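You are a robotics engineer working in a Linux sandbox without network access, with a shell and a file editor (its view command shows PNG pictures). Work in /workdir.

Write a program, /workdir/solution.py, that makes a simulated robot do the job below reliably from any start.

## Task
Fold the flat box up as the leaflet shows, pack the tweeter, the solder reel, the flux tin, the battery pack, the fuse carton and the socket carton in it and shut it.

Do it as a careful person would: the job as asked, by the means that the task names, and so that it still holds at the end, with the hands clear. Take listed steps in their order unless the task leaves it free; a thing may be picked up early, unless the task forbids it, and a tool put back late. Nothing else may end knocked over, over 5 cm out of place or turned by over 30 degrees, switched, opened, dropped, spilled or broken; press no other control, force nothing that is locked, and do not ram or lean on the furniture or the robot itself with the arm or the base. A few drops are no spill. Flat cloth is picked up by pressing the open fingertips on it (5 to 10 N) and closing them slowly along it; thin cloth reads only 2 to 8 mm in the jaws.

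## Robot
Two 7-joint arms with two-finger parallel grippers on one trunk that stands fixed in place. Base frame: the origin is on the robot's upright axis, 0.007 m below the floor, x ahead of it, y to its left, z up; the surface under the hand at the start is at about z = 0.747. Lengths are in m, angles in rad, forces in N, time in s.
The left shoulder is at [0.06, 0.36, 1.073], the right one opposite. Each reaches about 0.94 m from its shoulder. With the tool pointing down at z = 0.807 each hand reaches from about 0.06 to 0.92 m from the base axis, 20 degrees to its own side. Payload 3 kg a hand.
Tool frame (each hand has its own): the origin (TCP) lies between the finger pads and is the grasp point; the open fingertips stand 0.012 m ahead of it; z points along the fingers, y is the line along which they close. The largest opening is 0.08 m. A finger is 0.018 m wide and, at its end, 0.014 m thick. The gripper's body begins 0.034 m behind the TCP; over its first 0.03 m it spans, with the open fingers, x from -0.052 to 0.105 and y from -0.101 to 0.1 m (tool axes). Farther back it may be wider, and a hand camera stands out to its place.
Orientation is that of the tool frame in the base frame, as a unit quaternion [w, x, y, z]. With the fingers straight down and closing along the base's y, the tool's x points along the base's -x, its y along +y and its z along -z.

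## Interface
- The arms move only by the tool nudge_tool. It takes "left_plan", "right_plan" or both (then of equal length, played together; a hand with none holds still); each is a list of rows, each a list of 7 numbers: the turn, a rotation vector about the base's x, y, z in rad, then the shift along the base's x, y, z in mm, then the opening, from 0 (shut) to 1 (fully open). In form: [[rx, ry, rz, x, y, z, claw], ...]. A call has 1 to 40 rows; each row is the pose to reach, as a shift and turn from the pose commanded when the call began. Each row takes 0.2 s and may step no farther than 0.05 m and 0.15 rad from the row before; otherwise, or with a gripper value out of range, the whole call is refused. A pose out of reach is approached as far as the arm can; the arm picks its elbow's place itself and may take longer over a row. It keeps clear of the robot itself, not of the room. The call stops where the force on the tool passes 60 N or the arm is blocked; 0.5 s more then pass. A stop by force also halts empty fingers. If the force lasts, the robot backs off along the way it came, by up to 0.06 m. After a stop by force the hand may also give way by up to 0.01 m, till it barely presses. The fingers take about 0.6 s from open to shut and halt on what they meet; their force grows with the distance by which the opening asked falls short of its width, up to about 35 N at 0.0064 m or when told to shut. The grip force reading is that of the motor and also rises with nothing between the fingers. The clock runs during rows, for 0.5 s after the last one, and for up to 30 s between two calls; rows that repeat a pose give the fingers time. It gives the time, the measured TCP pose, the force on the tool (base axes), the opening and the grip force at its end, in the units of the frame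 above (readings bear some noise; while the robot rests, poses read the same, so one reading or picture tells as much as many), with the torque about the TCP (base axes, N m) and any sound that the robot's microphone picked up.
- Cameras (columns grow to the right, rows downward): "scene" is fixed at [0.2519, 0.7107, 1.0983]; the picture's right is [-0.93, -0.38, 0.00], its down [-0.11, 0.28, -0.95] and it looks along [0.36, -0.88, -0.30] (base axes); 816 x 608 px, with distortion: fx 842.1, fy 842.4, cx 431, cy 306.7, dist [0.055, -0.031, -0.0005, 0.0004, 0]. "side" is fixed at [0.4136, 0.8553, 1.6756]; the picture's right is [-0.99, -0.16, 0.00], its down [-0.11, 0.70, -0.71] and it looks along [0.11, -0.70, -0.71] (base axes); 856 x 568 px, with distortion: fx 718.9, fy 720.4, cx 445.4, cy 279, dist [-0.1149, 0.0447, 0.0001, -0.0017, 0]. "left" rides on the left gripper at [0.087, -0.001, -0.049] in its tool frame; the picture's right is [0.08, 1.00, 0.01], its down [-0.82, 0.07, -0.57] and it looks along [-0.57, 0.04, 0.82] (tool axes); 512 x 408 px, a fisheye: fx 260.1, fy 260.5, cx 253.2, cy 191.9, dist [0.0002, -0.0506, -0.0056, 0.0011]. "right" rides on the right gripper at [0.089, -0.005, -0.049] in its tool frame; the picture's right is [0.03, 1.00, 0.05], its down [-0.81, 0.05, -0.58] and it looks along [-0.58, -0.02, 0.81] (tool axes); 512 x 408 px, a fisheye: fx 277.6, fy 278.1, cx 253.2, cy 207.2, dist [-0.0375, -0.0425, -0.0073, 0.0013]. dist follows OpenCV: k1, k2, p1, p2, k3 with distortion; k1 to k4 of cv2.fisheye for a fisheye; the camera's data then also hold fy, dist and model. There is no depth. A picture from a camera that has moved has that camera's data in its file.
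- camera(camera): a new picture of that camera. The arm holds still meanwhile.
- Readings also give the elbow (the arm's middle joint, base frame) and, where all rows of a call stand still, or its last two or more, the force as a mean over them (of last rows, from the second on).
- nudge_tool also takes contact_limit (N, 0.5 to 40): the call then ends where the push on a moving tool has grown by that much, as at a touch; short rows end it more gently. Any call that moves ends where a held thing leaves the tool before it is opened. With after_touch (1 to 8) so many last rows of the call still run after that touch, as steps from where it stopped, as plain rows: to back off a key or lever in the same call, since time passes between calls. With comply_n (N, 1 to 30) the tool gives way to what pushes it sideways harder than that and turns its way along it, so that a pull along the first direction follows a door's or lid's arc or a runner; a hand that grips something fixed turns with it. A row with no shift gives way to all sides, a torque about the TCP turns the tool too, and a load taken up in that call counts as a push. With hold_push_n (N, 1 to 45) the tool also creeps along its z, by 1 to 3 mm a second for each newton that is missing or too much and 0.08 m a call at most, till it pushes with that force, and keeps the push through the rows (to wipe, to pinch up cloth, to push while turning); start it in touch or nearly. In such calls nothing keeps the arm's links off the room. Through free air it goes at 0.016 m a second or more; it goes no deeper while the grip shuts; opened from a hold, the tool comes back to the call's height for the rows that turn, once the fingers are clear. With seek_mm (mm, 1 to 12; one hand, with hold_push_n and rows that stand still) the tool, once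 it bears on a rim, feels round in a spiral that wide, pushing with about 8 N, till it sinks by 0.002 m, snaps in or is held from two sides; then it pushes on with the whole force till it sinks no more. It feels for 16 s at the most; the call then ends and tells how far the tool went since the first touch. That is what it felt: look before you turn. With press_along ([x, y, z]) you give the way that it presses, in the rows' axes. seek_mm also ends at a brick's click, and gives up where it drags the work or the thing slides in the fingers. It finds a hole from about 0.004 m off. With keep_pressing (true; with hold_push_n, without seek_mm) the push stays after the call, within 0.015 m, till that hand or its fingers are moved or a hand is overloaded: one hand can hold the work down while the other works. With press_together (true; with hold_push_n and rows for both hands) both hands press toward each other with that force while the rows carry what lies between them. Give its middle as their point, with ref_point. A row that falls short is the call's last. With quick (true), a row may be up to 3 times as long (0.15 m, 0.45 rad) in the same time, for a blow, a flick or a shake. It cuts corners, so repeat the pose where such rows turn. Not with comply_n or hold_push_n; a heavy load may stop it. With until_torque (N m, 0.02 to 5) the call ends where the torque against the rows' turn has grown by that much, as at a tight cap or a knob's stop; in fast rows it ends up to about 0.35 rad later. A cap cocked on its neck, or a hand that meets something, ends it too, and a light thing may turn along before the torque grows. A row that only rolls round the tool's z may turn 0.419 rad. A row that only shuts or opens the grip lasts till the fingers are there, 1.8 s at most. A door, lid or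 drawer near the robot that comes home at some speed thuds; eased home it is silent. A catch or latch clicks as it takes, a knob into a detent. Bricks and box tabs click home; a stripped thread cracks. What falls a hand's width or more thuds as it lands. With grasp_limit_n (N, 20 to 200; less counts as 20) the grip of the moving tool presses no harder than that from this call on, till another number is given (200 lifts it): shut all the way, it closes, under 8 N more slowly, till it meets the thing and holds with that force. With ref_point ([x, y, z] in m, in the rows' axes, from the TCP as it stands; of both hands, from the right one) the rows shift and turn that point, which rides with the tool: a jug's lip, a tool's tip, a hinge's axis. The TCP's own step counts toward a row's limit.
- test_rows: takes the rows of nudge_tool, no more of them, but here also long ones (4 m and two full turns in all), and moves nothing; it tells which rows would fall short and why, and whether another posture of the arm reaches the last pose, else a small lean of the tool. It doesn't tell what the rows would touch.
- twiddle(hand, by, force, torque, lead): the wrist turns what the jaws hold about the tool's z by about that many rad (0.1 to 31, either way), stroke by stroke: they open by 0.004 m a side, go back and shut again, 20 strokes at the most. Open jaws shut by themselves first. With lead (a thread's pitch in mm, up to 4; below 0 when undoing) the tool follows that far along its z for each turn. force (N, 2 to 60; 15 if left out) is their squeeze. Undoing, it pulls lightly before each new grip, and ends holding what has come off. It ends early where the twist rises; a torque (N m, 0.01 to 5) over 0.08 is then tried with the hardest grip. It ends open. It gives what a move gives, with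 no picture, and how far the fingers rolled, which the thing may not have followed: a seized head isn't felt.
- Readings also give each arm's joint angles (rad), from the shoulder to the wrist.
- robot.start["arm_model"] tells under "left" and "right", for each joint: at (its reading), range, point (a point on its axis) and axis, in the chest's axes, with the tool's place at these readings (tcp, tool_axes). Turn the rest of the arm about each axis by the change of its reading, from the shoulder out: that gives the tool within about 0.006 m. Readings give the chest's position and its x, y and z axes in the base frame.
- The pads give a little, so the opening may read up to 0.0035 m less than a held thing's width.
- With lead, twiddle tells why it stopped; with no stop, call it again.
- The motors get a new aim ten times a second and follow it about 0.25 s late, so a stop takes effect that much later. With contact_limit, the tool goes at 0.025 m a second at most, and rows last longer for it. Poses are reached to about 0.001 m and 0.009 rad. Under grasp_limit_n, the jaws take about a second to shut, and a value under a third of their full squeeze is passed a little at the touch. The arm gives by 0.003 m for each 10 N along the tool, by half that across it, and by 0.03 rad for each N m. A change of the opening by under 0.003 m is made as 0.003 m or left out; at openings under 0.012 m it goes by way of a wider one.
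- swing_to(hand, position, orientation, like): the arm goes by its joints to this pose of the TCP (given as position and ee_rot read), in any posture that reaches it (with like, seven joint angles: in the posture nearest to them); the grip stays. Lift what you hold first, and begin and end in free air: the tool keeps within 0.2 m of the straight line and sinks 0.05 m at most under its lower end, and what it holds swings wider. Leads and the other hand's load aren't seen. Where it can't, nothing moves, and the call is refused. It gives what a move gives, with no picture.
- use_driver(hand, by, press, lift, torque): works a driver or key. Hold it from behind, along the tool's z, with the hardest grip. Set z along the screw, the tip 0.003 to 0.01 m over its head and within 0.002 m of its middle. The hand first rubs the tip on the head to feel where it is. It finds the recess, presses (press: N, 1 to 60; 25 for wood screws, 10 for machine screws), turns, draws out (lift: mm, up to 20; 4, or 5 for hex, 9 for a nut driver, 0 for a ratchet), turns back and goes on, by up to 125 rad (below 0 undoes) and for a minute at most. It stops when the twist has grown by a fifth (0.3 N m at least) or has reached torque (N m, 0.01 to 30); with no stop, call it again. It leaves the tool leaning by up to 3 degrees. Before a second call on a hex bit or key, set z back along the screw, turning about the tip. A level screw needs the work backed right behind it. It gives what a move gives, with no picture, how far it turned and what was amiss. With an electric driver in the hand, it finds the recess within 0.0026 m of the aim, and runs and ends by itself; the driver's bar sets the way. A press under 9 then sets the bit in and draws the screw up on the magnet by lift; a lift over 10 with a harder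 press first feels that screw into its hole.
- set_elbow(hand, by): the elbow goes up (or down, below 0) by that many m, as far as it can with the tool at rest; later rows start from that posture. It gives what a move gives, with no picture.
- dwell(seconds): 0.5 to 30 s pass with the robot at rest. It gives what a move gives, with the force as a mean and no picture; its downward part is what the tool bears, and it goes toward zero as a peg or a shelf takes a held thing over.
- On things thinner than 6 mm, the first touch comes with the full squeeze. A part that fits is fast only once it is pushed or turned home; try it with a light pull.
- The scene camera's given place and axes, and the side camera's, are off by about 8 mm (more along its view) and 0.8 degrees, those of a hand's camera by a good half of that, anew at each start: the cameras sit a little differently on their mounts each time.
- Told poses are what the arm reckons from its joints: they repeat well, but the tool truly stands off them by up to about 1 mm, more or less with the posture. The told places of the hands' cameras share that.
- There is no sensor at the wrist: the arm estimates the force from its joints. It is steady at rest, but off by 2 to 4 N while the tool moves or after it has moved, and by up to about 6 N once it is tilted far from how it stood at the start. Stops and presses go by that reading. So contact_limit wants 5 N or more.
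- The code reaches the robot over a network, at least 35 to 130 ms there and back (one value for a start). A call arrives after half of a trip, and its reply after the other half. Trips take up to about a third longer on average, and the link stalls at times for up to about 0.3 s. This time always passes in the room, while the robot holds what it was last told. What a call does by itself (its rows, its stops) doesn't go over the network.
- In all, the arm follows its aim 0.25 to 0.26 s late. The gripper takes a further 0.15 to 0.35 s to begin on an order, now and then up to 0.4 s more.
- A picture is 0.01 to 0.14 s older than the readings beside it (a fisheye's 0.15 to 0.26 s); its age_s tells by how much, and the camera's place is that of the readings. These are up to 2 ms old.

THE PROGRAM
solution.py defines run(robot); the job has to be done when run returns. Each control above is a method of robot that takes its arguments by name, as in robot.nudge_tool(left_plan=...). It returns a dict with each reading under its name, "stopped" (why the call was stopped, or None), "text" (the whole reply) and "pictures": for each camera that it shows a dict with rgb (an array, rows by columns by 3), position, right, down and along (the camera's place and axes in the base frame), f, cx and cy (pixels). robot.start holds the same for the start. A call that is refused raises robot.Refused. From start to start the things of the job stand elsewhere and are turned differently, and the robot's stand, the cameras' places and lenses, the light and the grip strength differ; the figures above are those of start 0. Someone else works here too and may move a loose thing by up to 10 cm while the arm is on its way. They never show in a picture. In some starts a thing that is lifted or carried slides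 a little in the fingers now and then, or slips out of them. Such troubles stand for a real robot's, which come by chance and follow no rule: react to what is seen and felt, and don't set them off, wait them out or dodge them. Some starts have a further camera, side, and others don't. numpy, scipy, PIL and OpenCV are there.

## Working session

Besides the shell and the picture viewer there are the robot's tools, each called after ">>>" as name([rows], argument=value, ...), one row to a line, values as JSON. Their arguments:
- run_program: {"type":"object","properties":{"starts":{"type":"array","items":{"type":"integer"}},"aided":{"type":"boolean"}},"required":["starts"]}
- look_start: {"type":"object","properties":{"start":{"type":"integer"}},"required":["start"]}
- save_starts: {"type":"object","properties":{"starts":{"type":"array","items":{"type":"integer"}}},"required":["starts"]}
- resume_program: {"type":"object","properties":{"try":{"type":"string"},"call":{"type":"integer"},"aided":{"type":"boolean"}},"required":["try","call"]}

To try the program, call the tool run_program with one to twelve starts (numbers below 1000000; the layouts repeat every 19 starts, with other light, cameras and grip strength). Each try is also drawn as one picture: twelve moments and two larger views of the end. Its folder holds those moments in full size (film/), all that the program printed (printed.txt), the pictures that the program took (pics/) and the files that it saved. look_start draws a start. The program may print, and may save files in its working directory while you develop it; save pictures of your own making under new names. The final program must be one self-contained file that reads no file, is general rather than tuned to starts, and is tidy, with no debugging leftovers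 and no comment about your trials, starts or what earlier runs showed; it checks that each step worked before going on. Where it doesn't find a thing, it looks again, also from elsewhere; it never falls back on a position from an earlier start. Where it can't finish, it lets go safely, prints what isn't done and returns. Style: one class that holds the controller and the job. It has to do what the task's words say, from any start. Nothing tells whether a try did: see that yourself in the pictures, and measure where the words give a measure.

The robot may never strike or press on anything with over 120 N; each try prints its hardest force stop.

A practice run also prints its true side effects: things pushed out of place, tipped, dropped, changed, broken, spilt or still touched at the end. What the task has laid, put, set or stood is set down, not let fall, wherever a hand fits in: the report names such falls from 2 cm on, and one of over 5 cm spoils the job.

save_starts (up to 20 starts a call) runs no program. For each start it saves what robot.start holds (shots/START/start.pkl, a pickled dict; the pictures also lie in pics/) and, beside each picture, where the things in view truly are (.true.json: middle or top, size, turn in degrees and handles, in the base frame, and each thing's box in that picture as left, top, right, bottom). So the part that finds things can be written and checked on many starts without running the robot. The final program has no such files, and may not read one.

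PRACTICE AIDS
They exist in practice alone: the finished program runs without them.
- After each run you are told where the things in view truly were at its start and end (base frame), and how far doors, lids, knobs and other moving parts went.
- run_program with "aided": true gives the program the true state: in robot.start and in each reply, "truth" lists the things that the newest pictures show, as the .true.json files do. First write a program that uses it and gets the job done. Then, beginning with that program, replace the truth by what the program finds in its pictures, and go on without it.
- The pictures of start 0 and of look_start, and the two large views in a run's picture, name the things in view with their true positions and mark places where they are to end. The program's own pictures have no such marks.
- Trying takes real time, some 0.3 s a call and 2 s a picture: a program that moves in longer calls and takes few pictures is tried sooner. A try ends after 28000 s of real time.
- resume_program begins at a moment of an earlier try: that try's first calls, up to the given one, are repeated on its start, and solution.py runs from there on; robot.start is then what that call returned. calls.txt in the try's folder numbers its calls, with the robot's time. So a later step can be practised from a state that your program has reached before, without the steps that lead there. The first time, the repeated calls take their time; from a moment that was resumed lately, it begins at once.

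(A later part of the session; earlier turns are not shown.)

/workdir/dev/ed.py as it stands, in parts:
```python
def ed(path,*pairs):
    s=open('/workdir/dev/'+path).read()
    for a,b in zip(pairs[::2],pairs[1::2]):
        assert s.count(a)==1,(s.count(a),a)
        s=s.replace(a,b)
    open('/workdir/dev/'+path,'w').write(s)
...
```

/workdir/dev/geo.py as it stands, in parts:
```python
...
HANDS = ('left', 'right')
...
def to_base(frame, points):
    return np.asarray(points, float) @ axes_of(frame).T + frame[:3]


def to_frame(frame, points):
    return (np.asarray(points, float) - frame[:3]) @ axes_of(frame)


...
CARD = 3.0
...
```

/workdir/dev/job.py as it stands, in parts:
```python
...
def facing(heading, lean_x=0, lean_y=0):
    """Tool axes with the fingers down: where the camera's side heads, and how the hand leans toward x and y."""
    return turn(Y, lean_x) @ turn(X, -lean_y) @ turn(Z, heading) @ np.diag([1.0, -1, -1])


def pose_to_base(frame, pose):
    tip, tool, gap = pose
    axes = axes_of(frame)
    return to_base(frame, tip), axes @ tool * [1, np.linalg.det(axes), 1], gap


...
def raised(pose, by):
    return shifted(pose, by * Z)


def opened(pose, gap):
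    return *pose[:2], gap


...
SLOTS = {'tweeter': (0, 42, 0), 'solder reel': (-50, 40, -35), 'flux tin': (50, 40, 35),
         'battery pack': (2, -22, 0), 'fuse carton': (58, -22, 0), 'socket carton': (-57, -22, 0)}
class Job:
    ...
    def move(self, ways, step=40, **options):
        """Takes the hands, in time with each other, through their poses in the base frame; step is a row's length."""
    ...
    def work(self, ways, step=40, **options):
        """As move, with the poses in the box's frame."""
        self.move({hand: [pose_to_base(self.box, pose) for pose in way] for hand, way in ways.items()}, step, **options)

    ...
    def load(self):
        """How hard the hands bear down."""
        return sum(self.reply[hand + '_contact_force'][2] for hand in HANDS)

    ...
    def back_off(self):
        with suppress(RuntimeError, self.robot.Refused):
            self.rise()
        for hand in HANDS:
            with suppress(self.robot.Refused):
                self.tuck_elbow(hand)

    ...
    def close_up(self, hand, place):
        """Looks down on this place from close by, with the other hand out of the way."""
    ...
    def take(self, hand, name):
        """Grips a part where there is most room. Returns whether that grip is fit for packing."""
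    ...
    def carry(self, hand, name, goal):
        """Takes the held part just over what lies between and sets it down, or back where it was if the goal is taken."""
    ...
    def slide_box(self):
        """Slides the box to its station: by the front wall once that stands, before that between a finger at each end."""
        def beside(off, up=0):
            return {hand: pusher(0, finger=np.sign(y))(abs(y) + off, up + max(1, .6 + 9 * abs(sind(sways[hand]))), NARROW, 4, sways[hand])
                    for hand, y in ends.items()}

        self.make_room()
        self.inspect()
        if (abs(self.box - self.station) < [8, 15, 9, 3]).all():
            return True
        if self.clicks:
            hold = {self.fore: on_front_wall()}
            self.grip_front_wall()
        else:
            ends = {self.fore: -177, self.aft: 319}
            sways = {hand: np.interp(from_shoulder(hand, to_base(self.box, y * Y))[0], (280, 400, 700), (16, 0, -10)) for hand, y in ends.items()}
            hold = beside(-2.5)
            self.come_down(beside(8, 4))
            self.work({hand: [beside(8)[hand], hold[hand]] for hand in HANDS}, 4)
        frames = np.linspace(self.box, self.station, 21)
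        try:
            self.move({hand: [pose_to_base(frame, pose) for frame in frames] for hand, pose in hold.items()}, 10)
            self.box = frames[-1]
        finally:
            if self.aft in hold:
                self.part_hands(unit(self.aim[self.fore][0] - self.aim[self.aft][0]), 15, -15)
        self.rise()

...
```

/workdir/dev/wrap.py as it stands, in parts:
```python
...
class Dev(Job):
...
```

```bash
cd /workdir/dev; cat ../runs/132_start63/rep.txt | tail -25 | cut -c1-250; cat ../runs/132_start63/printed.txt | tail -20 | cut -c1-200; ls ../runs/132_start63 | tr '\n' ' ' | cut -c1-1500; sed -n '740,790p' ../runs/132_start63/calls.txt | cut -c1-150; cat cv.py
```

```text
85 108s #0 0.00 b[-1. 1. 1.] y0 
  ! 116 carry ['stopped in row 8 (right hand): the held thing left the tool; the commanded pose is now the']
299 492s #1 1.00 b[-1. 1. 1.] y0 
320 534s #2 1.00 b[0. 2. 1.] y-0 s+=40/42
344 581s #3 1.00 b[-0. 1. 1.] y-0 s-=50/49
355 604s #4 1.00 b[0. 1. 1.] y-0 s-=84/82 s+=81/81
  ! 365 carry ['stopped in row 6 (left hand): the held thing left the tool; the commanded pose is now the ']
405 687s #5 0.00 b[-1. 1. 1.] y-0 fe+=80/82
446 750s #6 0.00 b[-1. 1. 1.] y-0 fe-=80/78
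  ! 496 press_tabs ['heard: click, click']
520 874s #7 0.00 b[1. 0. 1.] y0 in=90/89 to=89/89 s-=89/89 fr=89/89 fe+=90/89 fe-=90/89 s+=89/89
539 908s #8 0.00 b[-1. 2. 1.] y0 be+=92/90
563 948s #9 0.00 b[0. 2. 1.] y0 be-=91/88
588 994s #10 0.92 b[1. 2. 1.] y0 li=10/13 ba=35/34
610 1034s #11 0.94 b[0. 2. 1.] y0 li=3/4 ba=3/2
639 1088s #12 0.91 b[0. 3. 1.] y-0 w+=52/51
693 1192s #13 0.94 b[0. 2. 1.] y-0 w-=55/55
723 1260s #14 0.95 b[-0. 1. 1.] y0 fl=94/83 ba=6/2
  ! 749 carry ['stopped in row 11 (right hand): the held thing left the tool; the commanded pose is now th']
1463 2183s #15 0.00 b[ 37. 105. 1.] y56 
[ 286.4 -583.6  749.9  176. ] [429.3  30.  749.9 176. ]
Carrying the flux tin: stopped in row 8 (right hand): the held thing left the tool; the commanded pose is now the measured one
Carrying the battery pack: stopped in row 6 (left hand): the held thing left the tool; the commanded pose is now the measured one
Carrying the tweeter: stopped in row 11 (right hand): the held thing left the tool; the commanded pose is now the measured one
Setback in packing the tweeter: the tweeter was missed
Setback in packing the tweeter: the tweeter was missed
Setback in packing the tweeter: the tweeter was not found
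Setback in packing the tweeter: the tweeter was not found
Setback in packing the tweeter: the tweeter was not found
Setback in packing the tweeter: the tweeter was not found
packing the tweeter
1158.pkl 1301.pkl 1463.pkl 284.pkl 299.pkl 320.pkl 344.pkl 355.pkl 391.pkl 405.pkl 410.pkl 433.pkl 446.pkl 451.pkl 465.pkl 514.pkl 520.pkl 524.pkl 539.pkl 547.pkl 563.pkl 567.pkl 588.pkl 610.pkl 639.pkl 666.pkl 693.pkl 723.pkl 735.pkl 755.pkl 786.pkl 824.pkl 85.pkl 89.pkl 973.pkl c1012.pkl c1036.pkl c1053.pkl c106.pkl c1070.pkl c1092.pkl c110.pkl c1113.pkl c1129.pkl c1150.pkl c1165.pkl c1183.pkl c1198.pkl c1201.pkl c121.pkl c1222.pkl c1238.pkl c124.pkl c1259.pkl c1278.pkl c1294.pkl c1297.pkl c1306.pkl c1325.pkl c1339.pkl c1342.pkl c1363.pkl c137.pkl c1380.pkl c1401.pkl c141.pkl c1424.pkl c1440.pkl c1461.pkl c280.pkl c360.pkl c370.pkl c373.pkl c387.pkl c416.pkl c429.pkl c62.pkl c67.pkl c73.pkl c730.pkl c743.pkl c759.pkl c765.pkl c77.pkl c770.pkl c789.pkl c796.pkl c81.pkl c812.pkl c827.pkl c832.pkl c846.pkl c849.pkl c85.pkl c871.pkl c886.pkl c909.pkl c93.pkl c930.pkl c946.pkl c965.pkl c981.pkl c998.pkl calls.txt film film.png joints.txt log.txt pics printed.txt rep.txt solution.py 
740 1282.0 s nudge_tool
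741 1282.7 s nudge_tool
742 1283.9 s nudge_tool
743 1284.0 s camera
744 1286.1 s nudge_tool
745 1287.9 s nudge_tool
746 1289.7 s nudge_tool
747 1292.2 s nudge_tool
748 1293.7 s nudge_tool
749 1296.3 s nudge_tool
750 1298.7 s nudge_tool
751 1300.0 s nudge_tool
752 1303.7 s nudge_tool
753 1305.2 s nudge_tool
754 1305.3 s camera
755 1305.4 s camera
756 1307.3 s nudge_tool
757 1308.5 s nudge_tool
758 1309.7 s nudge_tool
759 1309.8 s camera
760 1312.2 s nudge_tool
761 1313.7 s nudge_tool
762 1316.3 s nudge_tool
763 1316.3 s camera
764 1318.0 s swing_to
765 1319.3 s swing_to
766 1321.7 s nudge_tool
767 1322.7 s nudge_tool
768 1325.5 s nudge_tool
769 1325.6 s camera
770 1326.9 s swing_to
771 1328.5 s nudge_tool
772 1330.3 s nudge_tool
773 1332.1 s nudge_tool
774 1336.9 s nudge_tool
775 1340.2 s nudge_tool
776 1341.1 s swing_to
777 1345.4 s swing_to
778 1346.6 s swing_to
779 1347.7 s swing_to
780 1348.9 s swing_to
781 1350.1 s swing_to
782 1352.1 s nudge_tool
783 1353.4 s nudge_tool
784 1353.5 s camera
785 1353.6 s camera
786 1355.2 s swing_to
787 1358.4 s nudge_tool
788 1360.4 s nudge_tool
789 1360.4 s camera
790 1362.0 s nudge_tool
# cv.py word run/N ... : close-ups at or just after call N
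import sys,pickle,numpy as np,cv2,os
ims=[]
for a in sys.argv[2:]:
    r,n=a.split('/'); n=int(n)
    while not os.path.exists(f'/workdir/runs/{r}/c{n}.pkl'): n+=1
    D=pickle.load(open(f'/workdir/runs/{r}/c{n}.pkl','rb'))
    I=np.float32(D['views'][0]['rgb']); ims.append(np.uint8(np.clip(I*(255 if I.max()<2 else 1),0,255))[...,::-1]); w=sys.argv[1]
    print(r,n,{k[:4]:(np.round(p[0]).tolist(),np.round(p[1]).tolist()) for k,p in D['parts'].items() if w in k},[(k[:4],t['centre'],t['yaw'],t['tilt']) for k,t in D['T'].items() if w in k and k in D['parts']])
n=min(len(ims),3)
while len(ims)%n: ims.append(ims[0]*0)
cv2.imwrite('a.png',np.vstack([np.hstack(ims[i:i+n]) for i in range(0,len(ims),n)]))
```

```bash
cd /workdir/dev; python cv.py tweeter 132_start63/743 132_start63/759 132_start63/765 132_start63/770 132_start63/789 132_start63/796 2>&1 | grep -v Warn | cut -c1-250
```

```text
  I=np.float32(D['views'][0]['rgb']); ims.append(np.uint8(np.clip(I*(255 if I.max()<2 else 1),0,255))[...,::-1]); w=sys.argv[1]
132_start63 743 {'twee': ([519.0, -490.0, 750.0, 266.0], [44.0, 44.0, 20.0])} [('twee', [0.518, -0.49, 0.761], -19.0, 0)]
132_start63 759 {'twee': ([480.0, -230.0, 750.0, 180.0], [56, 56, 23])} [('twee', [0.455, -0.309, 0.761], -121.0, 180)]
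132_start63 765 {'twee': ([451.0, 44.0, 750.0, 173.0], [56, 56, 23])} [('twee', [0.455, -0.309, 0.761], -121.0, 180)]
132_start63 770 {'twee': ([524.0, -35.0, 750.0, 90.0], [37.0, 37.0, 17.0])} [('twee', [0.455, -0.309, 0.761], -121.0, 180)]
132_start63 789 {'twee': ([532.0, -41.0, 750.0, 90.0], [37.0, 37.0, 17.0])} [('twee', [0.455, -0.309, 0.761], -121.0, 180)]
132_start63 796 {'twee': ([558.0, 83.0, 750.0, 118.0], [56, 56, 23])} [('twee', [0.455, -0.309, 0.761], -121.0, 180)]
```

View /workdir/dev/a.png

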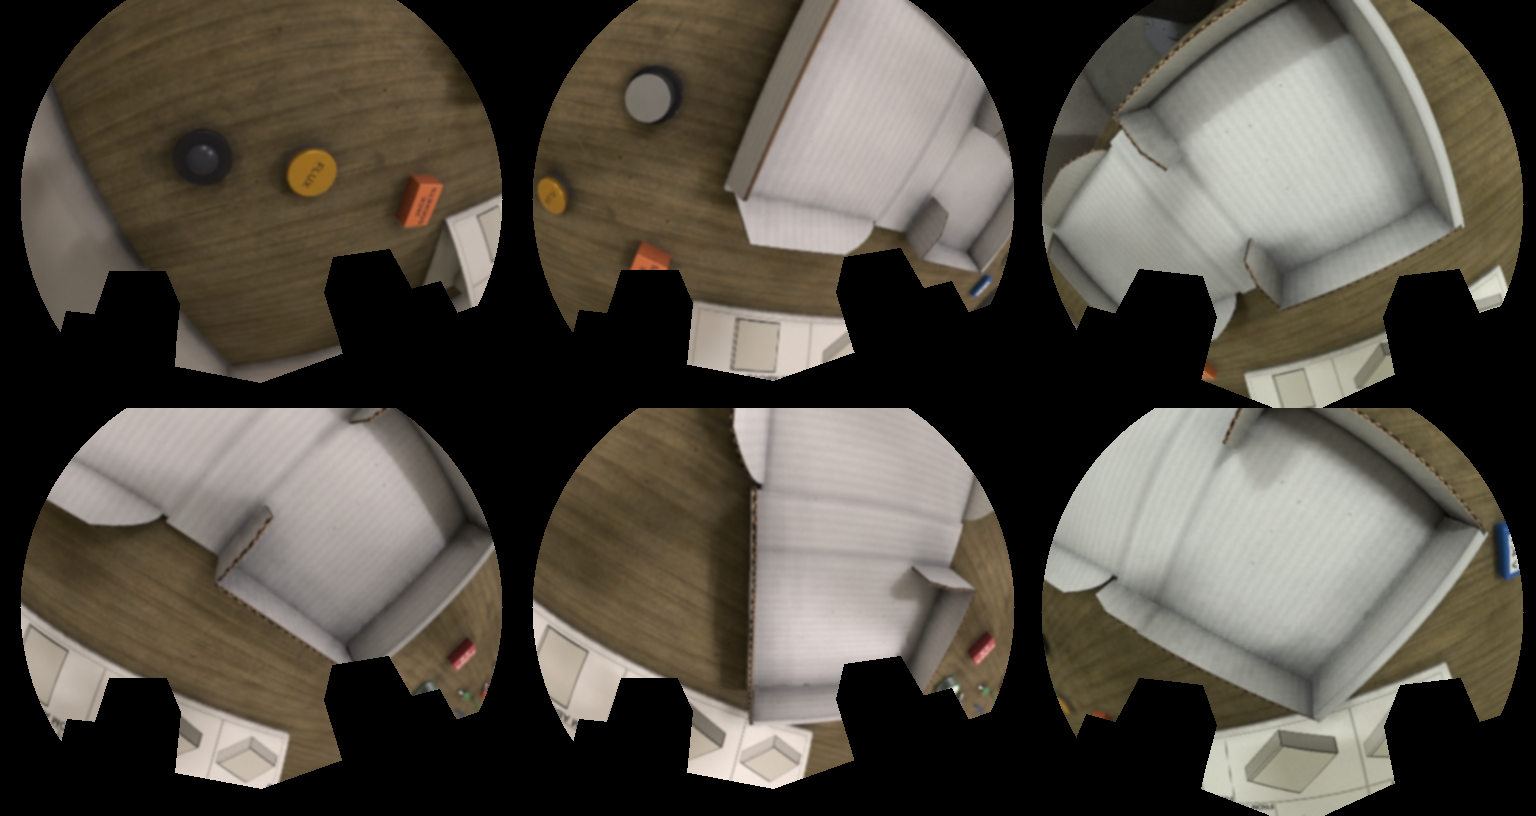

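```bash
cd /workdir/dev; cat > tl.py <<'EOF'
import glob,pickle,collections,re
out=collections.defaultdict(list)
names=('tweeter','solder reel','flux tin','battery pack','fuse carton','socket carton')
for f in sorted(glob.glob('/workdir/runs/*/c[0-9]*.pkl')):
    try: D=pickle.load(open(f,'rb'))
    except Exception: continue
    for k,t in D.get('T',{}).items():
        if k in names and t.get('tilt',0)>30:
            out[(f.split('/')[3],k,round(t['tilt']/30)*30)].append(int(re.findall(r'c(\d+)\.pkl',f)[0]))
for k,v in out.items(): print(k,sorted(v)[:6],len(v))
EOF
time python tl.py; grep -l "left the tool" ../runs/*/printed.txt | wc -l; grep -h "Carrying.*left the tool" ../runs/*/printed.txt | cut -d: -f1 | sort | uniq -c; ls -d ../runs/1[0-3]* | wc -l; cat fp.py; cat wrap.py
```

```text
('122_start44', 'fuse carton', 90) [801, 819, 933, 951, 1066, 1085] 8
('132_start63', 'tweeter', 180) [759, 765, 770, 789, 796, 812] 46
26
      6 Carrying the battery pack
      3 Carrying the flux tin
      4 Carrying the tweeter
72
# fp.py name run/cN ...: likeness and fits of a close-up
import sys,pickle,warnings,os; warnings.simplefilter('ignore')
from job import *
ims=[]
for a in sys.argv[2:]:
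    r,n=a.split('/'); n=int(n)
    while not os.path.exists(f'../runs/{r}/c{n}.pkl'): n+=1
    D=pickle.load(open(f'../runs/{r}/c{n}.pkl','rb')); v={**D['views'][0]}; v['rgb']=np.float32(v['rgb'])
    name=[k for k in PARTS if sys.argv[1] in k][0]; near=D['parts'][name][0]; t=D['T'][name]
    print(n,fit_part(v,name,near,D['wood'],[],135),t['centre'],t['size'],t['yaw'])
    top=colours(v,lattice(*[np.arange(-60,60)]*2,[0])[:,:,0]+near[:3]+10*Z); like=likeness(top,PARTS[name][0],D['wood'])
    ims.append(np.vstack([np.nan_to_num(top)[...,::-1]*230,np.dstack([like/like.max()*255]*3)]))
cv2.imwrite('a.png',cv2.resize(np.hstack(ims).clip(0,255),None,fx=2,fy=2))
import sys,pickle,warnings,traceback; sys.path.insert(0,'/workdir/dev'); warnings.simplefilter('ignore')
import job
from job import *
np.set_printoptions(precision=1,suppress=True,linewidth=200)
NAMES={'front wall':'front','wall top':'top','inner wall':'inner','back wall':'back','lid':'lid','lid flap':'flap'}
for a,b in(('side','side'),('front ear','front ear'),('back ear','back ear'),('lid wing','wing')): NAMES['right '+a]=b+'+'; NAMES['left '+a]=b+'-'
SH=lambda n:''.join(w[0] for w in n.split())+(n[-1] if n[-1] in'+-' else n[1])
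class Proxy:
    def __init__(s,r,n): s.r=r; s.n=n; s.start=r.start; s.Refused=r.Refused; s.T={}; s.age={}; s.eat(r.start)
    def eat(s,x):
        for t in x.get('truth',[]): s.T[t['name']]=t; s.age[t['name']]=s.n
    def __getattr__(s,k):
        def f(**a):
            x=getattr(s.r,k)(**a); s.n+=1; s.eat(x)
            if 'clock' in x:
                s.clock=x['clock']; g=sys._getframe(1)
                while g.f_code.co_name in('move','work','wait','squeeze'): g=g.f_back
                j=getattr(s,'job',None); ex=[l for l in x['text'].split('\n') if not l.startswith(('left_','right_','chest','clock','left joints','right joints','stops so far','hardest press'))]
                if ex and k!='swing_to': print('  !',s.n,g.f_code.co_name,[e[:90] for e in ex],file=open('rep.txt','a'))
                if j is not None and j.box is not None:
                    j.reply=x; t=f'{s.n} {s.clock:.0f}s {g.f_code.co_name}:{g.f_lineno}'
                    for h in HANDS:
                        if h+'_plan' in a or np.linalg.norm(x[h+'_contact_force'])>8: t+=f" {h[0]}{to_frame(j.box,j.measured(h)[0]).round()} f{(np.array(x[h+'_contact_force'])@axes_of(j.box)).round()} g{x[h+'_finger_gap']*1000:.0f}"
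                    open('joints.txt','a').write(repr((s.n,g.f_code.co_name,[x[h+'_joint angles'] for h in HANDS],[x[h+'_elbow'] for h in HANDS]))+'\n')
                    open('log.txt','a').write(' '.join((t+' '+j.truth()).replace('. ',' ').replace('.]',']').split())+'\n')
            return x
        return f
class Dev(Job):
    def __init__(s,robot,state=None,call=None):
        n=0; robot.start.setdefault('arm_model',pickle.load(open('/workdir/shots/0/start.pkl','rb'))['arm_model'])
        if state: n=int(state.split('/')[1]); D=pickle.load(open(f'/workdir/runs/{state}.pkl','rb')); fresh='left_position' in robot.start; robot.start.update({} if fresh else D['reply'])
        super().__init__(Proxy(robot,n)); s.robot.job=s; s.shown={}
        if state:
            s.clicks=D.get('heard','').count('click'); s.__dict__.update(D); s.robot.T={**D['T'],**s.robot.T}; s.robot.clock=robot.start['clock']
            s.parts={k:(p,ROUGH_SIZE if z[0]==56 else z) for k,(p,z) in s.parts.items()}
            s.views=[{**v,'rgb':np.float32(v['rgb']),'grey':np.float32(v['rgb']).mean(2)} for v in s.views]
            if call: s.robot.n=call; s.reply=robot.start; s.aim={h:s.measured(h) for h in HANDS}
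    def true_angles(s):
        A={NAMES[n[9:]]:t['now'] for n,t in s.robot.T.items() if 'now' in t and n[9:] in NAMES}
        T,age=s.robot.T,s.robot.age; L='flat box lid'
        if age.get(L,0)>age.get('flat box back wall',0):
            b=T['flat box']; _,y,z=to_frame(np.r_[np.array(b['centre'])*1000,b['yaw']],np.array(T[L]['centre'])*1000)
            A['back']=np.degrees(np.arctan2(z,y-80.5)-np.arctan2(76.5*sind(A['lid']),45+76.5*cosd(A['lid'])))
        return A if s.fore=='left' else {k.translate({43:45,45:43}):v for k,v in A.items()}
    def truth(s):
        b=s.robot.T.get('flat box')
        if not b: return ''
        return f"b{to_frame(s.box,np.array(b['centre'])*1000).round()} y{(b['yaw']-s.box[3]+180)%360-180:.0f} "+(f"t{b['tilt']} " if b['tilt'] else '')+' '.join(f'{SH(k)}={v:.0f}' for k,v in s.true_angles().items() if abs(v-s.shown.get(k,0))>1.5 and not s.shown.update({k:v}))
    def save(s,pre=''):
        D={k:v for k,v in s.__dict__.items() if k!='robot'}; D['tangles']=s.true_angles(); D['T']=dict(s.robot.T)
        D['views']=[{**v,'rgb':np.float16(v['rgb']),'grey':None} for v in s.views]
        D['reply']={k:v for k,v in s.reply.items() if k!='pictures'}
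        pickle.dump(D,open(f'{pre}{s.robot.n}.pkl','wb'))
    def work(s,ways,*a,**k):
        if not getattr(s,'split',0): return super().work(ways,*a,**k)
        for i in range(0,max(map(len,ways.values())),s.split): super().work({h:w[i:i+s.split] or w[-1:] for h,w in ways.items()},*a,**k)
    def go(s,first=0,last=99):
        for k,(task,*a) in list(enumerate(s.steps()))[first:last]:
            try: s.achieve(task,*a)
            finally: s.report(f'#{k}')
    def inspect(s,*a,**k):
        new=not s.views
        try: return super().inspect(*a,**k)
        finally:
            if new and s.views: s.save()
    def close_up(s,hand,place):
        v=super().close_up(hand,place); s.views=[v]; s.save('c'); s.views=[]; return v
    def report(s,tag):
        A=s.true_angles(); s.__dict__.setdefault('told',{})
        print(s.robot.n,f'{s.robot.clock:.0f}s',tag,'%.2f'%agreement(s.views,s.box,s.angles),' '.join(s.truth().split()),' '.join(f'{SH(k)}={v:.0f}/{s.angles[k]:.0f}' for k,v in A.items() if abs(v-s.told.get(k,0))>2.5 and not s.told.update({k:v})),file=open('rep.txt','a'))
        s.save()
real	0m9.002s
user	0m0.573s
sys	0m1.866s
```

```bash
cd /workdir/dev; ./S 132_start56; grep -n "slide_box" ../runs/132_start56/log.txt | cut -c1-170 | head -12; tail -52 ../runs/132_start56/log.txt | cut -c1-150 | awk 'NR%2==0'
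```

```text
== 132_start56
66 #0 0.00 | ! 280 slide_box (right: 68 N (the readin|300 #1 1.00 |328 #2 1.00 s+=44/43|355 #3 0.99 s-=52/51|372 #4 0.99 s+=81/79 s-=101/81|386 #5 0.00 fe+=81/82 s-=82/81|403 #6 0.00 fe-=79/80| ! 432 fold_front (left: the held thing left the tool; the commanded pose is now the | ! 440 press_tabs heard: click, click|466 #7 0.00 fe+=90/89 in=90/89 to=89/89 fr=89/89 s+=89/89 fe-=90/89 s-=89/89|487 #8 0.00 be+=93/90|506 #9 0.00 be-=91/88|534 #10 0.89 li=10/13 ba=36/34|552 #11 0.94 li=3/5 ba=2/2|581 #12 0.96 w+=49/47|650 #13 0.92 w-=54/54 ba=5/2|681 #14 0.93 fl=94/81|1151 #15 0.00 |1174 #16 0.88 |1272 #17 0.00 in=93/89 to=86/89 w-=88/90 li=93/73 ba=88/107 w+=88/90 be+=90/90|

261:279 512s slide_box:617 l[ -0 -201 4] f[ 1 -3 0] g22 r[ 0 342 3] f[ 1 4 -0] g22 b[1 1 2] y0
262:280 518s slide_box:620 l[ 105 -148 4] f[ 3 -1 3] g22 r[-118 348 2] f[0 5 1] g22 b[24 36 2] y24
271:291 537s slide_box:617 l[ 0 -201 3] f[ 2 -6 1] g22 r[ -1 341 3] f[-0 7 1] g21 b[2 0 2] y0
272:292 542s slide_box:620 l[ 95 -157 3] f[ 4 -5 2] g22 r[-129 337 3] f[-1 6 -1] g21 b[14 27 2] y24
537:587 1096s slide_box:620 l[ 46 -60 22] f[ 0 -1 0] g10 b[32 17 2] y10 ba=4
1081:1167 2219s slide_box:620 l[-43 -60 22] f[-0 -4 1] g10 b[-43 19 2] y1
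1213 2310s tuck_wings:938 b[-2 0 2] y11
1215 2315s tuck_wings:940 l[ 140 -130 90] f[ 2 -1 -0] g80 b[-1 0 2] y11 be+=89
1217 2318s tuck_flap:954 l[ 1 -147 132] f[-1 -2 1] g80 b[-2 0 2] y11
1219 2323s tuck_flap:956 l[ -0 -87 56] f[-1 -3 1] g80 b[-2 0 2] y11
1221 2327s tuck_flap:958 l[ 0 -67 55] f[-1 -3 -3] g80 r[-66 35 63] f[-0 1 9] g80 b[-4 -2 2] y12 fl=135 li=78
1223 2331s tuck_flap:961 r[-65 35 48] f[0 0 3] g80 b[-4 2 2] y12 li=92
1225 2341s tuck_flap:961 r[-65 -31 47] f[1 0 1] g80 b[ -4 -45 2] y9
1227 2348s rise:269 l[ -0 -224 110] f[ 1 -2 2] g80 r[-64 -31 110] f[ 1 0 -3] g80 b[ -4 -45 2] y9 li=71 ba=84
1229 2351s look_from:321 l[ 20 -140 220] f[ 1 -2 -0] g80 r[-45 240 240] f[ 1 -0 -1] g80 b[ -4 -45 2] y9
1233 2358s look_from:321 l[ -0 -20 245] f[ 0 -1 -1] g80 b[1 1 2] y0
1236 2362s shut:905 r[-65 42 153] f[ 1 0 -2] g80 b[1 1 2] y0
1238 2365s tuck_flap:954 l[ -1 -148 133] f[-1 -4 0] g80 b[1 1 2] y0
1240 2370s tuck_flap:957 r[-65 37 57] f[ 1 -0 0] g80 b[-0 2 2] y0 li=85 ba=86
1242 2375s tuck_flap:959 l[ 0 -224 110] f[-2 -1 -1] g80 b[-0 10 2] y0
1244 2381s tuck_flap:962 b[-1 11 2] y0
1246 2391s tuck_flap:962 b[ 1 -34 2] y2
1248 2396s look_from:321 l[ 18 -151 207] f[-0 -2 0] g80 r[-47 206 223] f[ 2 1 -2] g80 b[ 1 -34 2] y2
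1252 2402s look_from:321 l[ 0 -20 246] f[-0 -3 -1] g80 b[0 1 2] y-0
1255 2406s shut:904 l[ 0 -169 157] f[-1 -2 2] g80 b[0 1 2] y-0
1257 2410s tuck_flap:953 r[-65 42 72] f[ 0 0 -1] g80 b[0 1 2] y-0
1259 2414s tuck_flap:956 l[ 0 -88 56] f[-3 -4 2] g80 b[0 1 2] y-0
1261 2418s tuck_flap:958 l[ -0 -66 55] f[-1 -5 2] g80 b[ 1 10 2] y-0
1263 2421s tuck_flap:961 r[-65 36 47] f[2 2 1] g80 b[ 0 10 2] y-0 li=94
1265 2431s tuck_flap:961 r[-65 -32 47] f[2 1 2] g80 b[ 2 -30 2] y1 ba=88
1267 2438s rise:269 l[ 0 -224 110] f[-1 -2 -1] g80 r[-65 -31 110] f[ 1 -0 -3] g80 b[ 2 -30 2] y1
1271 2444s look_from:321 l[ -0 -20 245] f[ 0 -1 1] g80 b[ 1 -17 2] y-0
```

```bash
cd /workdir/dev; ./F 132_start56 276 300 | cut -c1-150; ./F 132_start56 1190 1272 | cut -c1-130
```

```text
276 hover:255 l[0 -209 96] f[3 1 2] g22 r[0 351 95] f[0 0 0] g22 b[0 2 2]
279 slide_box:617 l[0 -201 4] f[1 -3 0] g22 r[0 342 3] f[1 4 0] g22 b[1 1 2]
280 slide_box:620 l[105 -148 4] f[3 -1 3] g22 r[-118 348 2] f[0 5 1] g22 b[24 36 2] y24
281 part_hands:275 l[111 -161 3] f[1 0 0] g22 r[-125 360 2] f[1 0 -2] g22 b[24 36 2] y24
282 rise:269 l[111 -161 110] f[2 -1 1] g32 r[-124 361 110] f[1 0 -1] g32 b[24 36 2] y24
287 hover:255 l[-27 -191 140] f[2 0 1] g43 r[7 301 148] f[1 1 -1] g43 b[1 1 2]
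288 hover:255 l[0 -209 95] f[1 1 1] g22 r[-1 351 95] f[0 -1 -1] g22 b[1 1 2]
291 slide_box:617 l[0 -201 3] f[2 -6 1] g22 r[-1 341 3] f[0 7 1] g21 b[2 0 2]
292 slide_box:620 l[95 -157 3] f[4 -5 2] g22 r[-129 337 3] f[-1 6 -1] g21 b[14 27 2] y24
293 part_hands:275 l[1 -214 3] f[3 -1 2] g22 r[-1 355 2] f[1 0 -1] g22 b[1 1 2]
294 rise:269 l[0 -213 110] f[1 -2 1] g33 r[-1 355 110] f[-1 1 -1] g32 b[1 1 2]
1190 tuck_wings:916 l[0 -77 22] f[1 -3 12] g10 b[1 2 2]
1191 tuck_wings:917 l[0 -77 22] f[1 -2 11] g10 r[-100 197 145] f[0 0 -2] b[0 1 2] li=13 ba=45
1192 tuck_wings:917 l[-1 -77 22] f[0 -2 11] g10 r[-100 30 171] f[0 0 -3] b[0 1 2] li=26 ba=90
1193 tuck_wings:919 l[-1 -77 22] f[0 -2 11] g10 b[0 1 2]
1194 tuck_wings:920 l[-1 -77 22] f[0 -2 11] g10 r[-100 202 142] f[0 0 -1] b[0 1 2] li=12 ba=45
1195 tuck_wings:920 l[-1 -77 22] f[1 -2 11] g10 r[-99 233 113] f[0 -1 -2] b[0 1 2]
1196 tuck_wings:921 l[-1 -77 22] f[0 -2 11] g10 r[-85 105 164] f[0 1 -2] b[0 1 2] li=15 ba=71
1197 tuck_wings:923 l[1 -150 110] f[0 0 0] b[0 1 2]
1199 tuck_wings:925 l[177 60 140] f[0 -1 -1] r[-85 89 163] f[-1 1 -1] b[0 -4 2] y1 ba=75
1200 tuck_wings:929 l[137 61 140] f[7 -3 -1] g79 r[-51 90 164] f[-8 1 -3] b[15 -14 2] y4 w-=81 ba=70 w+=118
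1201 tuck_wings:930 l[138 -32 109] f[8 -2 0] g79 r[-51 5 138] f[-7 2 3] b[6 -13 2] y6 w-=89 li=39 ba=85 w+=108
1202 tuck_wings:932 l[137 -37 105] f[8 -5 1] g79 r[-51 0 133] f[-6 2 2] b[5 -8 2] y7 ba=89
1203 tuck_wings:932 l[138 -41 100] f[8 -4 -2] g79 r[-51 -3 129] f[-6 2 4] b[4 -5 2] y8 li=41
1204 tuck_wings:932 l[138 -45 96] f[9 -5 -2] g79 r[-51 -7 125] f[-8 1 3] b[3 -4 2] y8 li=44 w+=106
1205 tuck_wings:932 l[138 -49 91] f[9 -6 -2] g79 r[-52 -10 121] f[-7 3 5] b[2 -3 2] y8 fl=90 li=47
1206 tuck_wings:932 l[139 -52 86] f[9 -4 -1] g79 r[-52 -12 116] f[-8 4 5] b[3 -1 2] y9 fl=88 li=50 w+=103
1207 tuck_wings:932 l[139 -55 82] f[10 -6 -2] g78 r[-52 -15 112] f[-8 5 4] b[2 -1 3] y9 t1 fl=85 li=52
1208 tuck_wings:932 l[139 -58 77] f[9 -4 -3] g78 r[-52 -17 108] f[-11 4 6] b[2 1 3] y9 t1 fl=83 li=56 w+=100
1209 tuck_wings:932 l[140 -60 72] f[10 -6 -1] g79 r[-53 -19 102] f[-9 4 5] b[3 3 6] y10 t2 w-=87 fl=80 li=60 w+=87
1210 tuck_wings:932 l[140 -62 67] f[11 -4 -2] g78 r[-53 -21 97] f[-12 3 5] b[3 4 6] y10 t3 fl=78 li=62
1211 part_hands:275 l[182 -61 67] f[-1 -3 1] r[-65 -23 92] f[0 0 0] b[0 1 2] y11
1212 tuck_wings:937 r[-65 -29 71] f[1 1 1] b[-2 0 2] y11 fl=73 li=78 ba=91
1213 tuck_wings:938 b[-2 0 2] y11
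1214 tuck_wings:939 r[-65 46 78] f[1 -1 -1] b[-1 0 2] y11 fl=76 li=66 be-=89 ba=83
1215 tuck_wings:940 l[140 -130 90] f[2 -1 0] b[-1 0 2] y11 be+=89
1216 tuck_flap:953 r[-65 42 73] f[1 0 1] b[-2 0 2] y11 li=70
1217 tuck_flap:954 l[1 -147 132] f[-1 -2 1] b[-2 0 2] y11
1219 tuck_flap:956 l[0 -87 56] f[-1 -3 1] b[-2 0 2] y11
1220 tuck_flap:957 l[-1 -89 54] f[-3 -8 -4] r[-66 37 67] f[4 7 18] b[-3 -1 2] y11 fl=74 li=74 ba=86
1221 tuck_flap:958 l[0 -67 55] f[-1 -3 -3] r[-66 35 63] f[0 1 9] b[-4 -2 2] y12 fl=135 li=78
1222 tuck_flap:959 l[0 -224 110] f[1 -2 2] b[-3 2 2] y12 fl=94 li=84 ba=87
1223 tuck_flap:961 r[-65 35 48] f[0 0 3] b[-4 2 2] y12 li=92
1224 tuck_flap:962 b[-4 2 2] y12
1225 tuck_flap:961 r[-65 -31 47] f[1 0 1] b[-4 -45 2] y9
1226 tuck_flap:962 b[-4 -45 2] y9
1227 rise:269 l[0 -224 110] f[1 -2 2] r[-64 -31 110] f[1 0 -3] b[-4 -45 2] y9 li=71 ba=84
1235 shut:904 l[0 -169 156] f[-1 -2 0] b[1 1 2]
1236 shut:905 r[-65 42 153] f[1 0 -2] b[1 1 2]
1237 tuck_flap:953 r[-65 42 72] f[1 1 1] b[1 1 2]
1238 tuck_flap:954 l[-1 -148 133] f[-1 -4 0] b[1 1 2]
1239 tuck_flap:956 l[0 -87 56] f[-4 -3 0] b[0 1 2]
1240 tuck_flap:957 r[-65 37 57] f[1 0 0] b[0 2 2] li=85 ba=86
1241 tuck_flap:958 l[0 -67 56] f[-3 -4 2] b[0 10 2]
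1242 tuck_flap:959 l[0 -224 110] f[-2 -1 -1] b[0 10 2]
1243 tuck_flap:961 r[-65 35 47] f[2 1 1] b[-1 11 2] li=92 ba=88
1244 tuck_flap:962 b[-1 11 2]
1245 tuck_flap:961 r[-65 -31 47] f[1 0 1] b[1 -34 2] y2
1246 tuck_flap:962 b[1 -34 2] y2
1247 rise:269 l[0 -225 110] f[-1 -1 -2] r[-65 -31 110] f[1 0 -3] b[1 -34 2] y2 li=72 ba=84
1255 shut:904 l[0 -169 157] f[-1 -2 2] b[0 1 2]
1256 shut:905 r[-65 42 152] f[1 0 -1] b[0 1 2]
1257 tuck_flap:953 r[-65 42 72] f[0 0 -1] b[0 1 2]
1258 tuck_flap:954 l[1 -149 132] f[0 -1 2] b[0 1 2]
1259 tuck_flap:956 l[0 -88 56] f[-3 -4 2] b[0 1 2]
1260 tuck_flap:957 r[-65 37 57] f[1 0 0] b[1 2 2] li=85 ba=86
1261 tuck_flap:958 l[0 -66 55] f[-1 -5 2] b[1 10 2]
1262 tuck_flap:959 l[0 -225 110] f[-1 -2 0] b[0 10 2]
1263 tuck_flap:961 r[-65 36 47] f[2 2 1] b[0 10 2] li=94
1264 tuck_flap:962 b[0 10 2]
1265 tuck_flap:961 r[-65 -32 47] f[2 1 2] b[2 -30 2] y1 ba=88
1266 tuck_flap:962 b[2 -30 2] y1
1267 rise:269 l[0 -224 110] f[-1 -2 -1] r[-65 -31 110] f[1 0 -3] b[2 -30 2] y1
```

```bash
cd /workdir/dev; ls ../runs/132_start56/ | grep -E "^2[0-9][0-9].pkl" | tr '\n' ' '; cat > q.py <<'EOF'
import pickle,glob
from job import *
np.set_printoptions(precision=1,suppress=True)
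fs=sorted(glob.glob('../runs/132_start56/2[0-9][0-9].pkl'))
D=pickle.load(open([f for f in fs if int(f[-7:-4])<280][-1],'rb'))
p=to_base(D['box'],[-118,348,2]); print(D['box'],D['station'],D['bench'],p,to_frame(D['bench'],p),to_frame(D['bench'],to_base(D['box'],[0,342,2])),to_frame(D['bench'],to_base(D['station'],[0,342,2])))
for k,t in D['T'].items():
    if 'centre' in t and 'flat box ' not in k: print(k,t['centre'],t.get('size'))
EOF
python q.py; grep -E "^\((279|280|281)," ../runs/132_start56/joints.txt | cut -c1-330
```

```text
274.pkl 286.pkl [570.2  59.3 737.4 137. ] [509.   30.  737.4 185. ] [ 460.3 -556.2  737.4  185. ] [ 419.2 -275.7  739.4] [  16.5 -283.1    2. ] [  91.  -374.8    2. ] [ -99.6 -237.8    2. ]
flat box [0.569, 0.058, 0.739] [0.193, 0.163, 0.003]
tweeter [0.49, 0.313, 0.748] [0.039, 0.039, 0.021]
solder reel [0.658, -0.327, 0.747] [0.045, 0.045, 0.02]
flux tin [0.739, -0.335, 0.746] [0.041, 0.041, 0.018]
battery pack [0.755, 0.306, 0.745] [0.053, 0.031, 0.015]
fuse carton [0.659, 0.33, 0.746] [0.049, 0.032, 0.018]
socket carton [0.506, -0.396, 0.748] [0.051, 0.034, 0.021]
blue jack plug [0.565, 0.419, 0.744] [0.014, 0.014, 0.076]
green jack plug [0.522, 0.509, 0.744] [0.014, 0.014, 0.076]
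yellow jack plug [0.403, 0.431, 0.744] [0.014, 0.014, 0.076]
red jack plug [0.46, 0.517, 0.744] [0.014, 0.014, 0.076]
(279, 'slide_box', [[-0.019, 0.813, 0.237, 1.827, -0.398, 0.374, -0.264], [0.312, 0.309, 0.223, 2.82, 0.251, 0.129, 1.031]], [[0.3449, 0.3459, 1.232], [0.219, -0.2901, 1.35]])
(280, 'slide_box', [[0.225, 0.586, -0.033, 2.264, -0.358, 0.143, 0.265], [0.122, 0.361, 0.084, 2.644, -0.052, 0.325, 0.464]], [[0.298, 0.3078, 1.29], [0.2461, -0.3299, 1.34]])
(281, 'part_hands', [[0.187, 0.588, -0.023, 2.262, -0.358, 0.141, 0.236], [0.11, 0.351, 0.066, 2.667, -0.059, 0.305, 0.454]], [[0.2999, 0.316, 1.2901], [0.2441, -0.3339, 1.3408]])
```

```bash
cd /workdir/dev; grep -H "#14" ../runs/132_*/rep.txt | cut -c1-70; cat driver.py; cat ed.py
```

```text
../runs/132_start31/rep.txt:1059 1980s #14 0.92 b[2. 1. 2.] y0 fl=94/8
../runs/132_start56/rep.txt:681 1288s #14 0.93 b[1. 1. 2.] y-0 fl=94/8
../runs/132_start58/rep.txt:662 1101s #14 0.93 b[1. 0. 1.] y-0 fl=92/9
../runs/132_start62/rep.txt:722 1187s #14 0.94 b[2. 1. 1.] y0 fl=94/86
../runs/132_start63/rep.txt:723 1260s #14 0.95 b[-0. 1. 1.] y0 fl=94/8
../runs/132_start64/rep.txt:679 1185s #14 0.91 b[-0. 1. 1.] y0 fl=94/9
../runs/132_start67/rep.txt:452 827s #14 0.93 b[ 1. -0. 2.] y-0 fl=94/
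../runs/132_start71/rep.txt:654 1180s #14 0.93 b[0. 2. 2.] y0 fl=94/90
../runs/132_start72/rep.txt:690 1270s #14 0.96 b[1. 1. 1.] y-0 fl=96/7
../runs/132_start73/rep.txt:452 806s #14 0.95 b[1. 1. 2.] y-0 fl=94/94
../runs/132_start74/rep.txt:649 1155s #14 0.96 b[ 0. -0. 2.] y0 fl=94/
../runs/132_start76/rep.txt:420 763s #14 0.96 b[1. 1. 1.] y-0 fl=94/81
import sys; sys.path.insert(0,'/workdir/dev')
from wrap import *
def run(robot):
    j=Dev(robot)
    try:
        j.go(0,1); print(j.bench,j.station); j.go(1)
    except (RuntimeError,TimeoutError) as e: print(e)
def ed(path,*pairs):
    s=open('/workdir/dev/'+path).read()
    for a,b in zip(pairs[::2],pairs[1::2]):
        assert s.count(a)==1,(s.count(a),a)
        s=s.replace(a,b)
    open('/workdir/dev/'+path,'w').write(s)
def put(path,text):
    """replace the functions or methods defined in text by name; a new one goes after the one before it"""
    import re
    s=open('/workdir/dev/'+path).read(); text=text.strip('\n'); ind=re.match(' *',text).group(); end=None
    for blk in re.split(r'\n+(?=%sdef )'%ind,text):
        name=re.match(r' *def (\w+)',blk).group(1)
        m=re.search(r'^%sdef %s\(.*(\n+%s .*)*'%(ind,name,ind),s,re.M)
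        if m: a,b=m.span()
        else: a=b=end; blk=('\n\n' if ind else '\n\n\n')+blk
        s=s[:a]+blk+s[b:]; end=a+len(blk)
    open('/workdir/dev/'+path,'w').write(s)
def cut(path,*names):
    import re
    s=open('/workdir/dev/'+path).read()
    for name in names:
        m=re.search(r'^( *)def %s\(.*(\n+\1 .*)*\n+'%name,s,re.M); s=s[:m.start()]+s[m.end():]
    open('/workdir/dev/'+path,'w').write(s)
```

```bash
cd /workdir/dev; python - <<'EOF'
from ed import *
ed('job.py',"for hand, pose in hold.items()}, 10)\n            self.box = frames[-1]","for hand, pose in hold.items()}, 10, contact_limit=40)\n            self.box = frames[-1]")
EOF
cat > ../solution.py <<'EOF'
import sys; sys.path.insert(0,'/workdir/dev')
from wrap import *
def run(robot):
    j=Dev(robot,'132_start76/420')
    def tr(name):
        t=j.robot.T[name]; j.parts[name]=np.r_[np.array(t['centre'][:2])*1000,j.box[2],t['yaw']],np.array(t['size'])*1000; return t
    def see(name,off=(0,0)):
        p=j.parts[name][0]+[*off,0,0]; hand=HANDS[int(p[1]<0)]; j.close_up(hand,p); tr(name); return hand
    def grab(name):
        hand=see(name); j.take(hand,name); return hand
    for name in ('tweeter','flux tin','solder reel','battery pack','fuse carton'):
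      try:
        for off in (9,13,6,16):
            tr(name); hand=grab(name)
            g=j.aim[hand][2]
            j.move({hand:[raised(j.aim[hand],90)]},15)
            j.work({hand:[((0,-78-4-off,95),facing(-90 if hand=='left' else 90),g)]})
            j.work({hand:[((0,-78-4-off,62),facing(-90 if hand=='left' else 90),g)]},8)
            j.move({hand:[opened(j.aim[hand],75)]*6+[raised(opened(j.aim[hand],75),80)]},grasp_limit_n=200)
            j.close_up(hand,to_base(j.box,-130*Y)); t=tr(name); print(name,off,t['tilt'],t['centre'],j.robot.n)
            if t['tilt']>30: break
        if t['tilt']>150:
            for o in ((0,0),(60,50),(-70,20)): see(name,o)
            hand=grab(name); x,y,heading=SLOTS[name]
            j.carry(hand,name,pose_to_base(j.box,((x,y,j.aim[hand][0][2]-j.box[2]+CARD),facing(heading),0)))
            see(name); j.close_up(j.fore,to_base(j.box,20*X)); print('in',j.robot.n)
      except (RuntimeError,robot.Refused) as e: print(e); j.back_off()
EOF
```

```text
(no output)
```

>>> resume_program(try="132_start76", call=420, aided=true)

```text
start 76: the program ran to its end; ended at 1202 s after 245 calls; force stops 0; side effects: sp pack was dropped, not set down; sp reel was dropped, not set down; solder reel was let fall 7 cm into its place; battery pack was let fall 4 cm into its place; fuse carton was let fall 4 cm into its place; picture: runs/133_start76/film.png
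truly, at the start (base frame, m): flat box middle [0.524, 0.015, 0.748], turned 165.0 degrees; tweeter middle [0.661, -0.309, 0.758], turned 138.0 degrees; flat box inside top [0.524, 0.013, 0.75], turned 165.0 degrees; solder reel middle [0.635, 0.259, 0.757], turned -100.0 degrees; flux tin middle [0.458, 0.216, 0.756], turned -141.0 degrees; battery pack middle [0.785, 0.122, 0.755], turned -19.0 degrees; fuse carton middle [0.508, -0.397, 0.755], turned 33.0 degrees; socket carton middle [0.581, -0.432, 0.757], turned 171.0 degrees; flat box left lid wing middle [0.577, -0.213, 0.748], turned to 0.0 degrees (shut 90.0, open 0.0); flat box inner wall middle [0.565, 0.165, 0.748], turned to 0.0 degrees (shut 90.0, open 0.0); flat box lid flap middle [0.447, -0.273, 0.748], turned to 0.0 degrees (shut 90.0, open 0.0); flat box wall top middle [0.558, 0.14, 0.748], turned to -0.0 degrees (shut 90.0, open 0.0); flat box lid middle [0.472, -0.182, 0.748], turned to -0.0 degrees (shut 90.0, open 0.0); flat box front wall middle [0.551, 0.115, 0.748], turned to -0.0 degrees (shut 90.0, open 0.0); flat box left front ear middle [0.667, 0.087, 0.748], turned to -0.0 degrees (shut 90.0, open 0.0); flat box right front ear middle [0.437, 0.149, 0.748], turned to -0.0 degrees (shut 90.0, open 0.0)
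truly, at the end (base frame, m): flat box middle [0.513, 0.031, 0.748], turned 170.0 degrees; tweeter middle [0.649, 0.138, 0.758], turned 164.0 degrees; flat box inside top [0.513, 0.029, 0.75], turned 170.0 degrees; solder reel middle [0.629, 0.229, 0.758], turned -101.0 degrees; flux tin middle [0.458, 0.001, 0.759], turned -76.0 degrees; battery pack middle [0.485, 0.164, 0.763], turned 153.0 degrees; fuse carton middle [0.536, 0.155, 0.755], turned -100.0 degrees; socket carton middle [0.581, -0.432, 0.757], turned 171.0 degrees; flat box wall top middle [0.526, 0.108, 0.793], turned to 88.5 degrees (shut 90.0, open 0.0); flat box front wall middle [0.527, 0.112, 0.771], turned to 89.3 degrees (shut 90.0, open 0.0); flat box inner wall middle [0.526, 0.105, 0.771], turned to 90.6 degrees (shut 90.0, open 0.0); flat box left front ear middle [0.594, 0.097, 0.771], turned to 89.6 degrees (shut 90.0, open 0.0); flat box right front ear middle [0.459, 0.12, 0.771], turned to 89.6 degrees (shut 90.0, open 0.0); flat box left side middle [0.609, 0.015, 0.771], turned to 89.2 degrees (shut 90.0, open 0.0); flat box right side middle [0.418, 0.047, 0.771], turned to 89.2 degrees (shut 90.0, open 0.0); flat box left back ear middle [0.571, -0.058, 0.771], turned to 91.2 degrees (shut 90.0, open 0.0)
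truly, parts that move: flat box left lid wing turns from 90 (shut) to 0 (open) degrees: 0 at the start, 0 to 109.2 on the way, 57.5 at the end; flat box inner wall turns from 90 (shut) to 0 (open) degrees: 0 at the start, 0 to 109.4 on the way, 90.6 at the end; flat box lid flap turns from 90 (shut) to 0 (open) degrees: 0 at the start, 0 to 159.6 on the way, 94 at the end; flat box wall top turns from 90 (shut) to 0 (open) degrees: -0 at the start, -0 to 98.9 on the way, 88.5 at the end; flat box lid turns from 90 (shut) to 0 (open) degrees: -0 at the start, -0.2 to 9.6 on the way, 3.5 at the end; flat box front wall turns from 90 (shut) to 0 (open) degrees: -0 at the start, -0 to 94.2 on the way, 89.3 at the end; flat box left front ear turns from 90 (shut) to 0 (open) degrees: -0 at the start, -16.3 to 137.4 on the way, 89.6 at the end; flat box right front ear turns from 90 (shut) to 0 (open) degrees: -0 at the start, -24.5 to 138.8 on the way, 89.6 at the end
tweeter 9 0 [0.547, 0.216, 0.758] 435
stopped in row 5 (left hand): the held thing left the tool; the commanded pose is now the measured one
flux tin 9 180 [0.537, 0.164, 0.756] 464
Carrying the flux tin: stopped in row 6 (left hand): the force on the tool changed by as much as was asked; the commanded pose now lies on the row's line, as far along as the tool got
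in 495
stopped in row 6 (left hand): the held thing left the tool; the commanded pose is now the measured one
battery pack 9 90 [0.485, 0.164, 0.763] 519
fuse carton 9 180 [0.536, 0.155, 0.755] 644
stopped in row 3 (left hand): the force on the tool changed by as much as was asked; the commanded pose now lies on the row's line, as far along as the tool got
```

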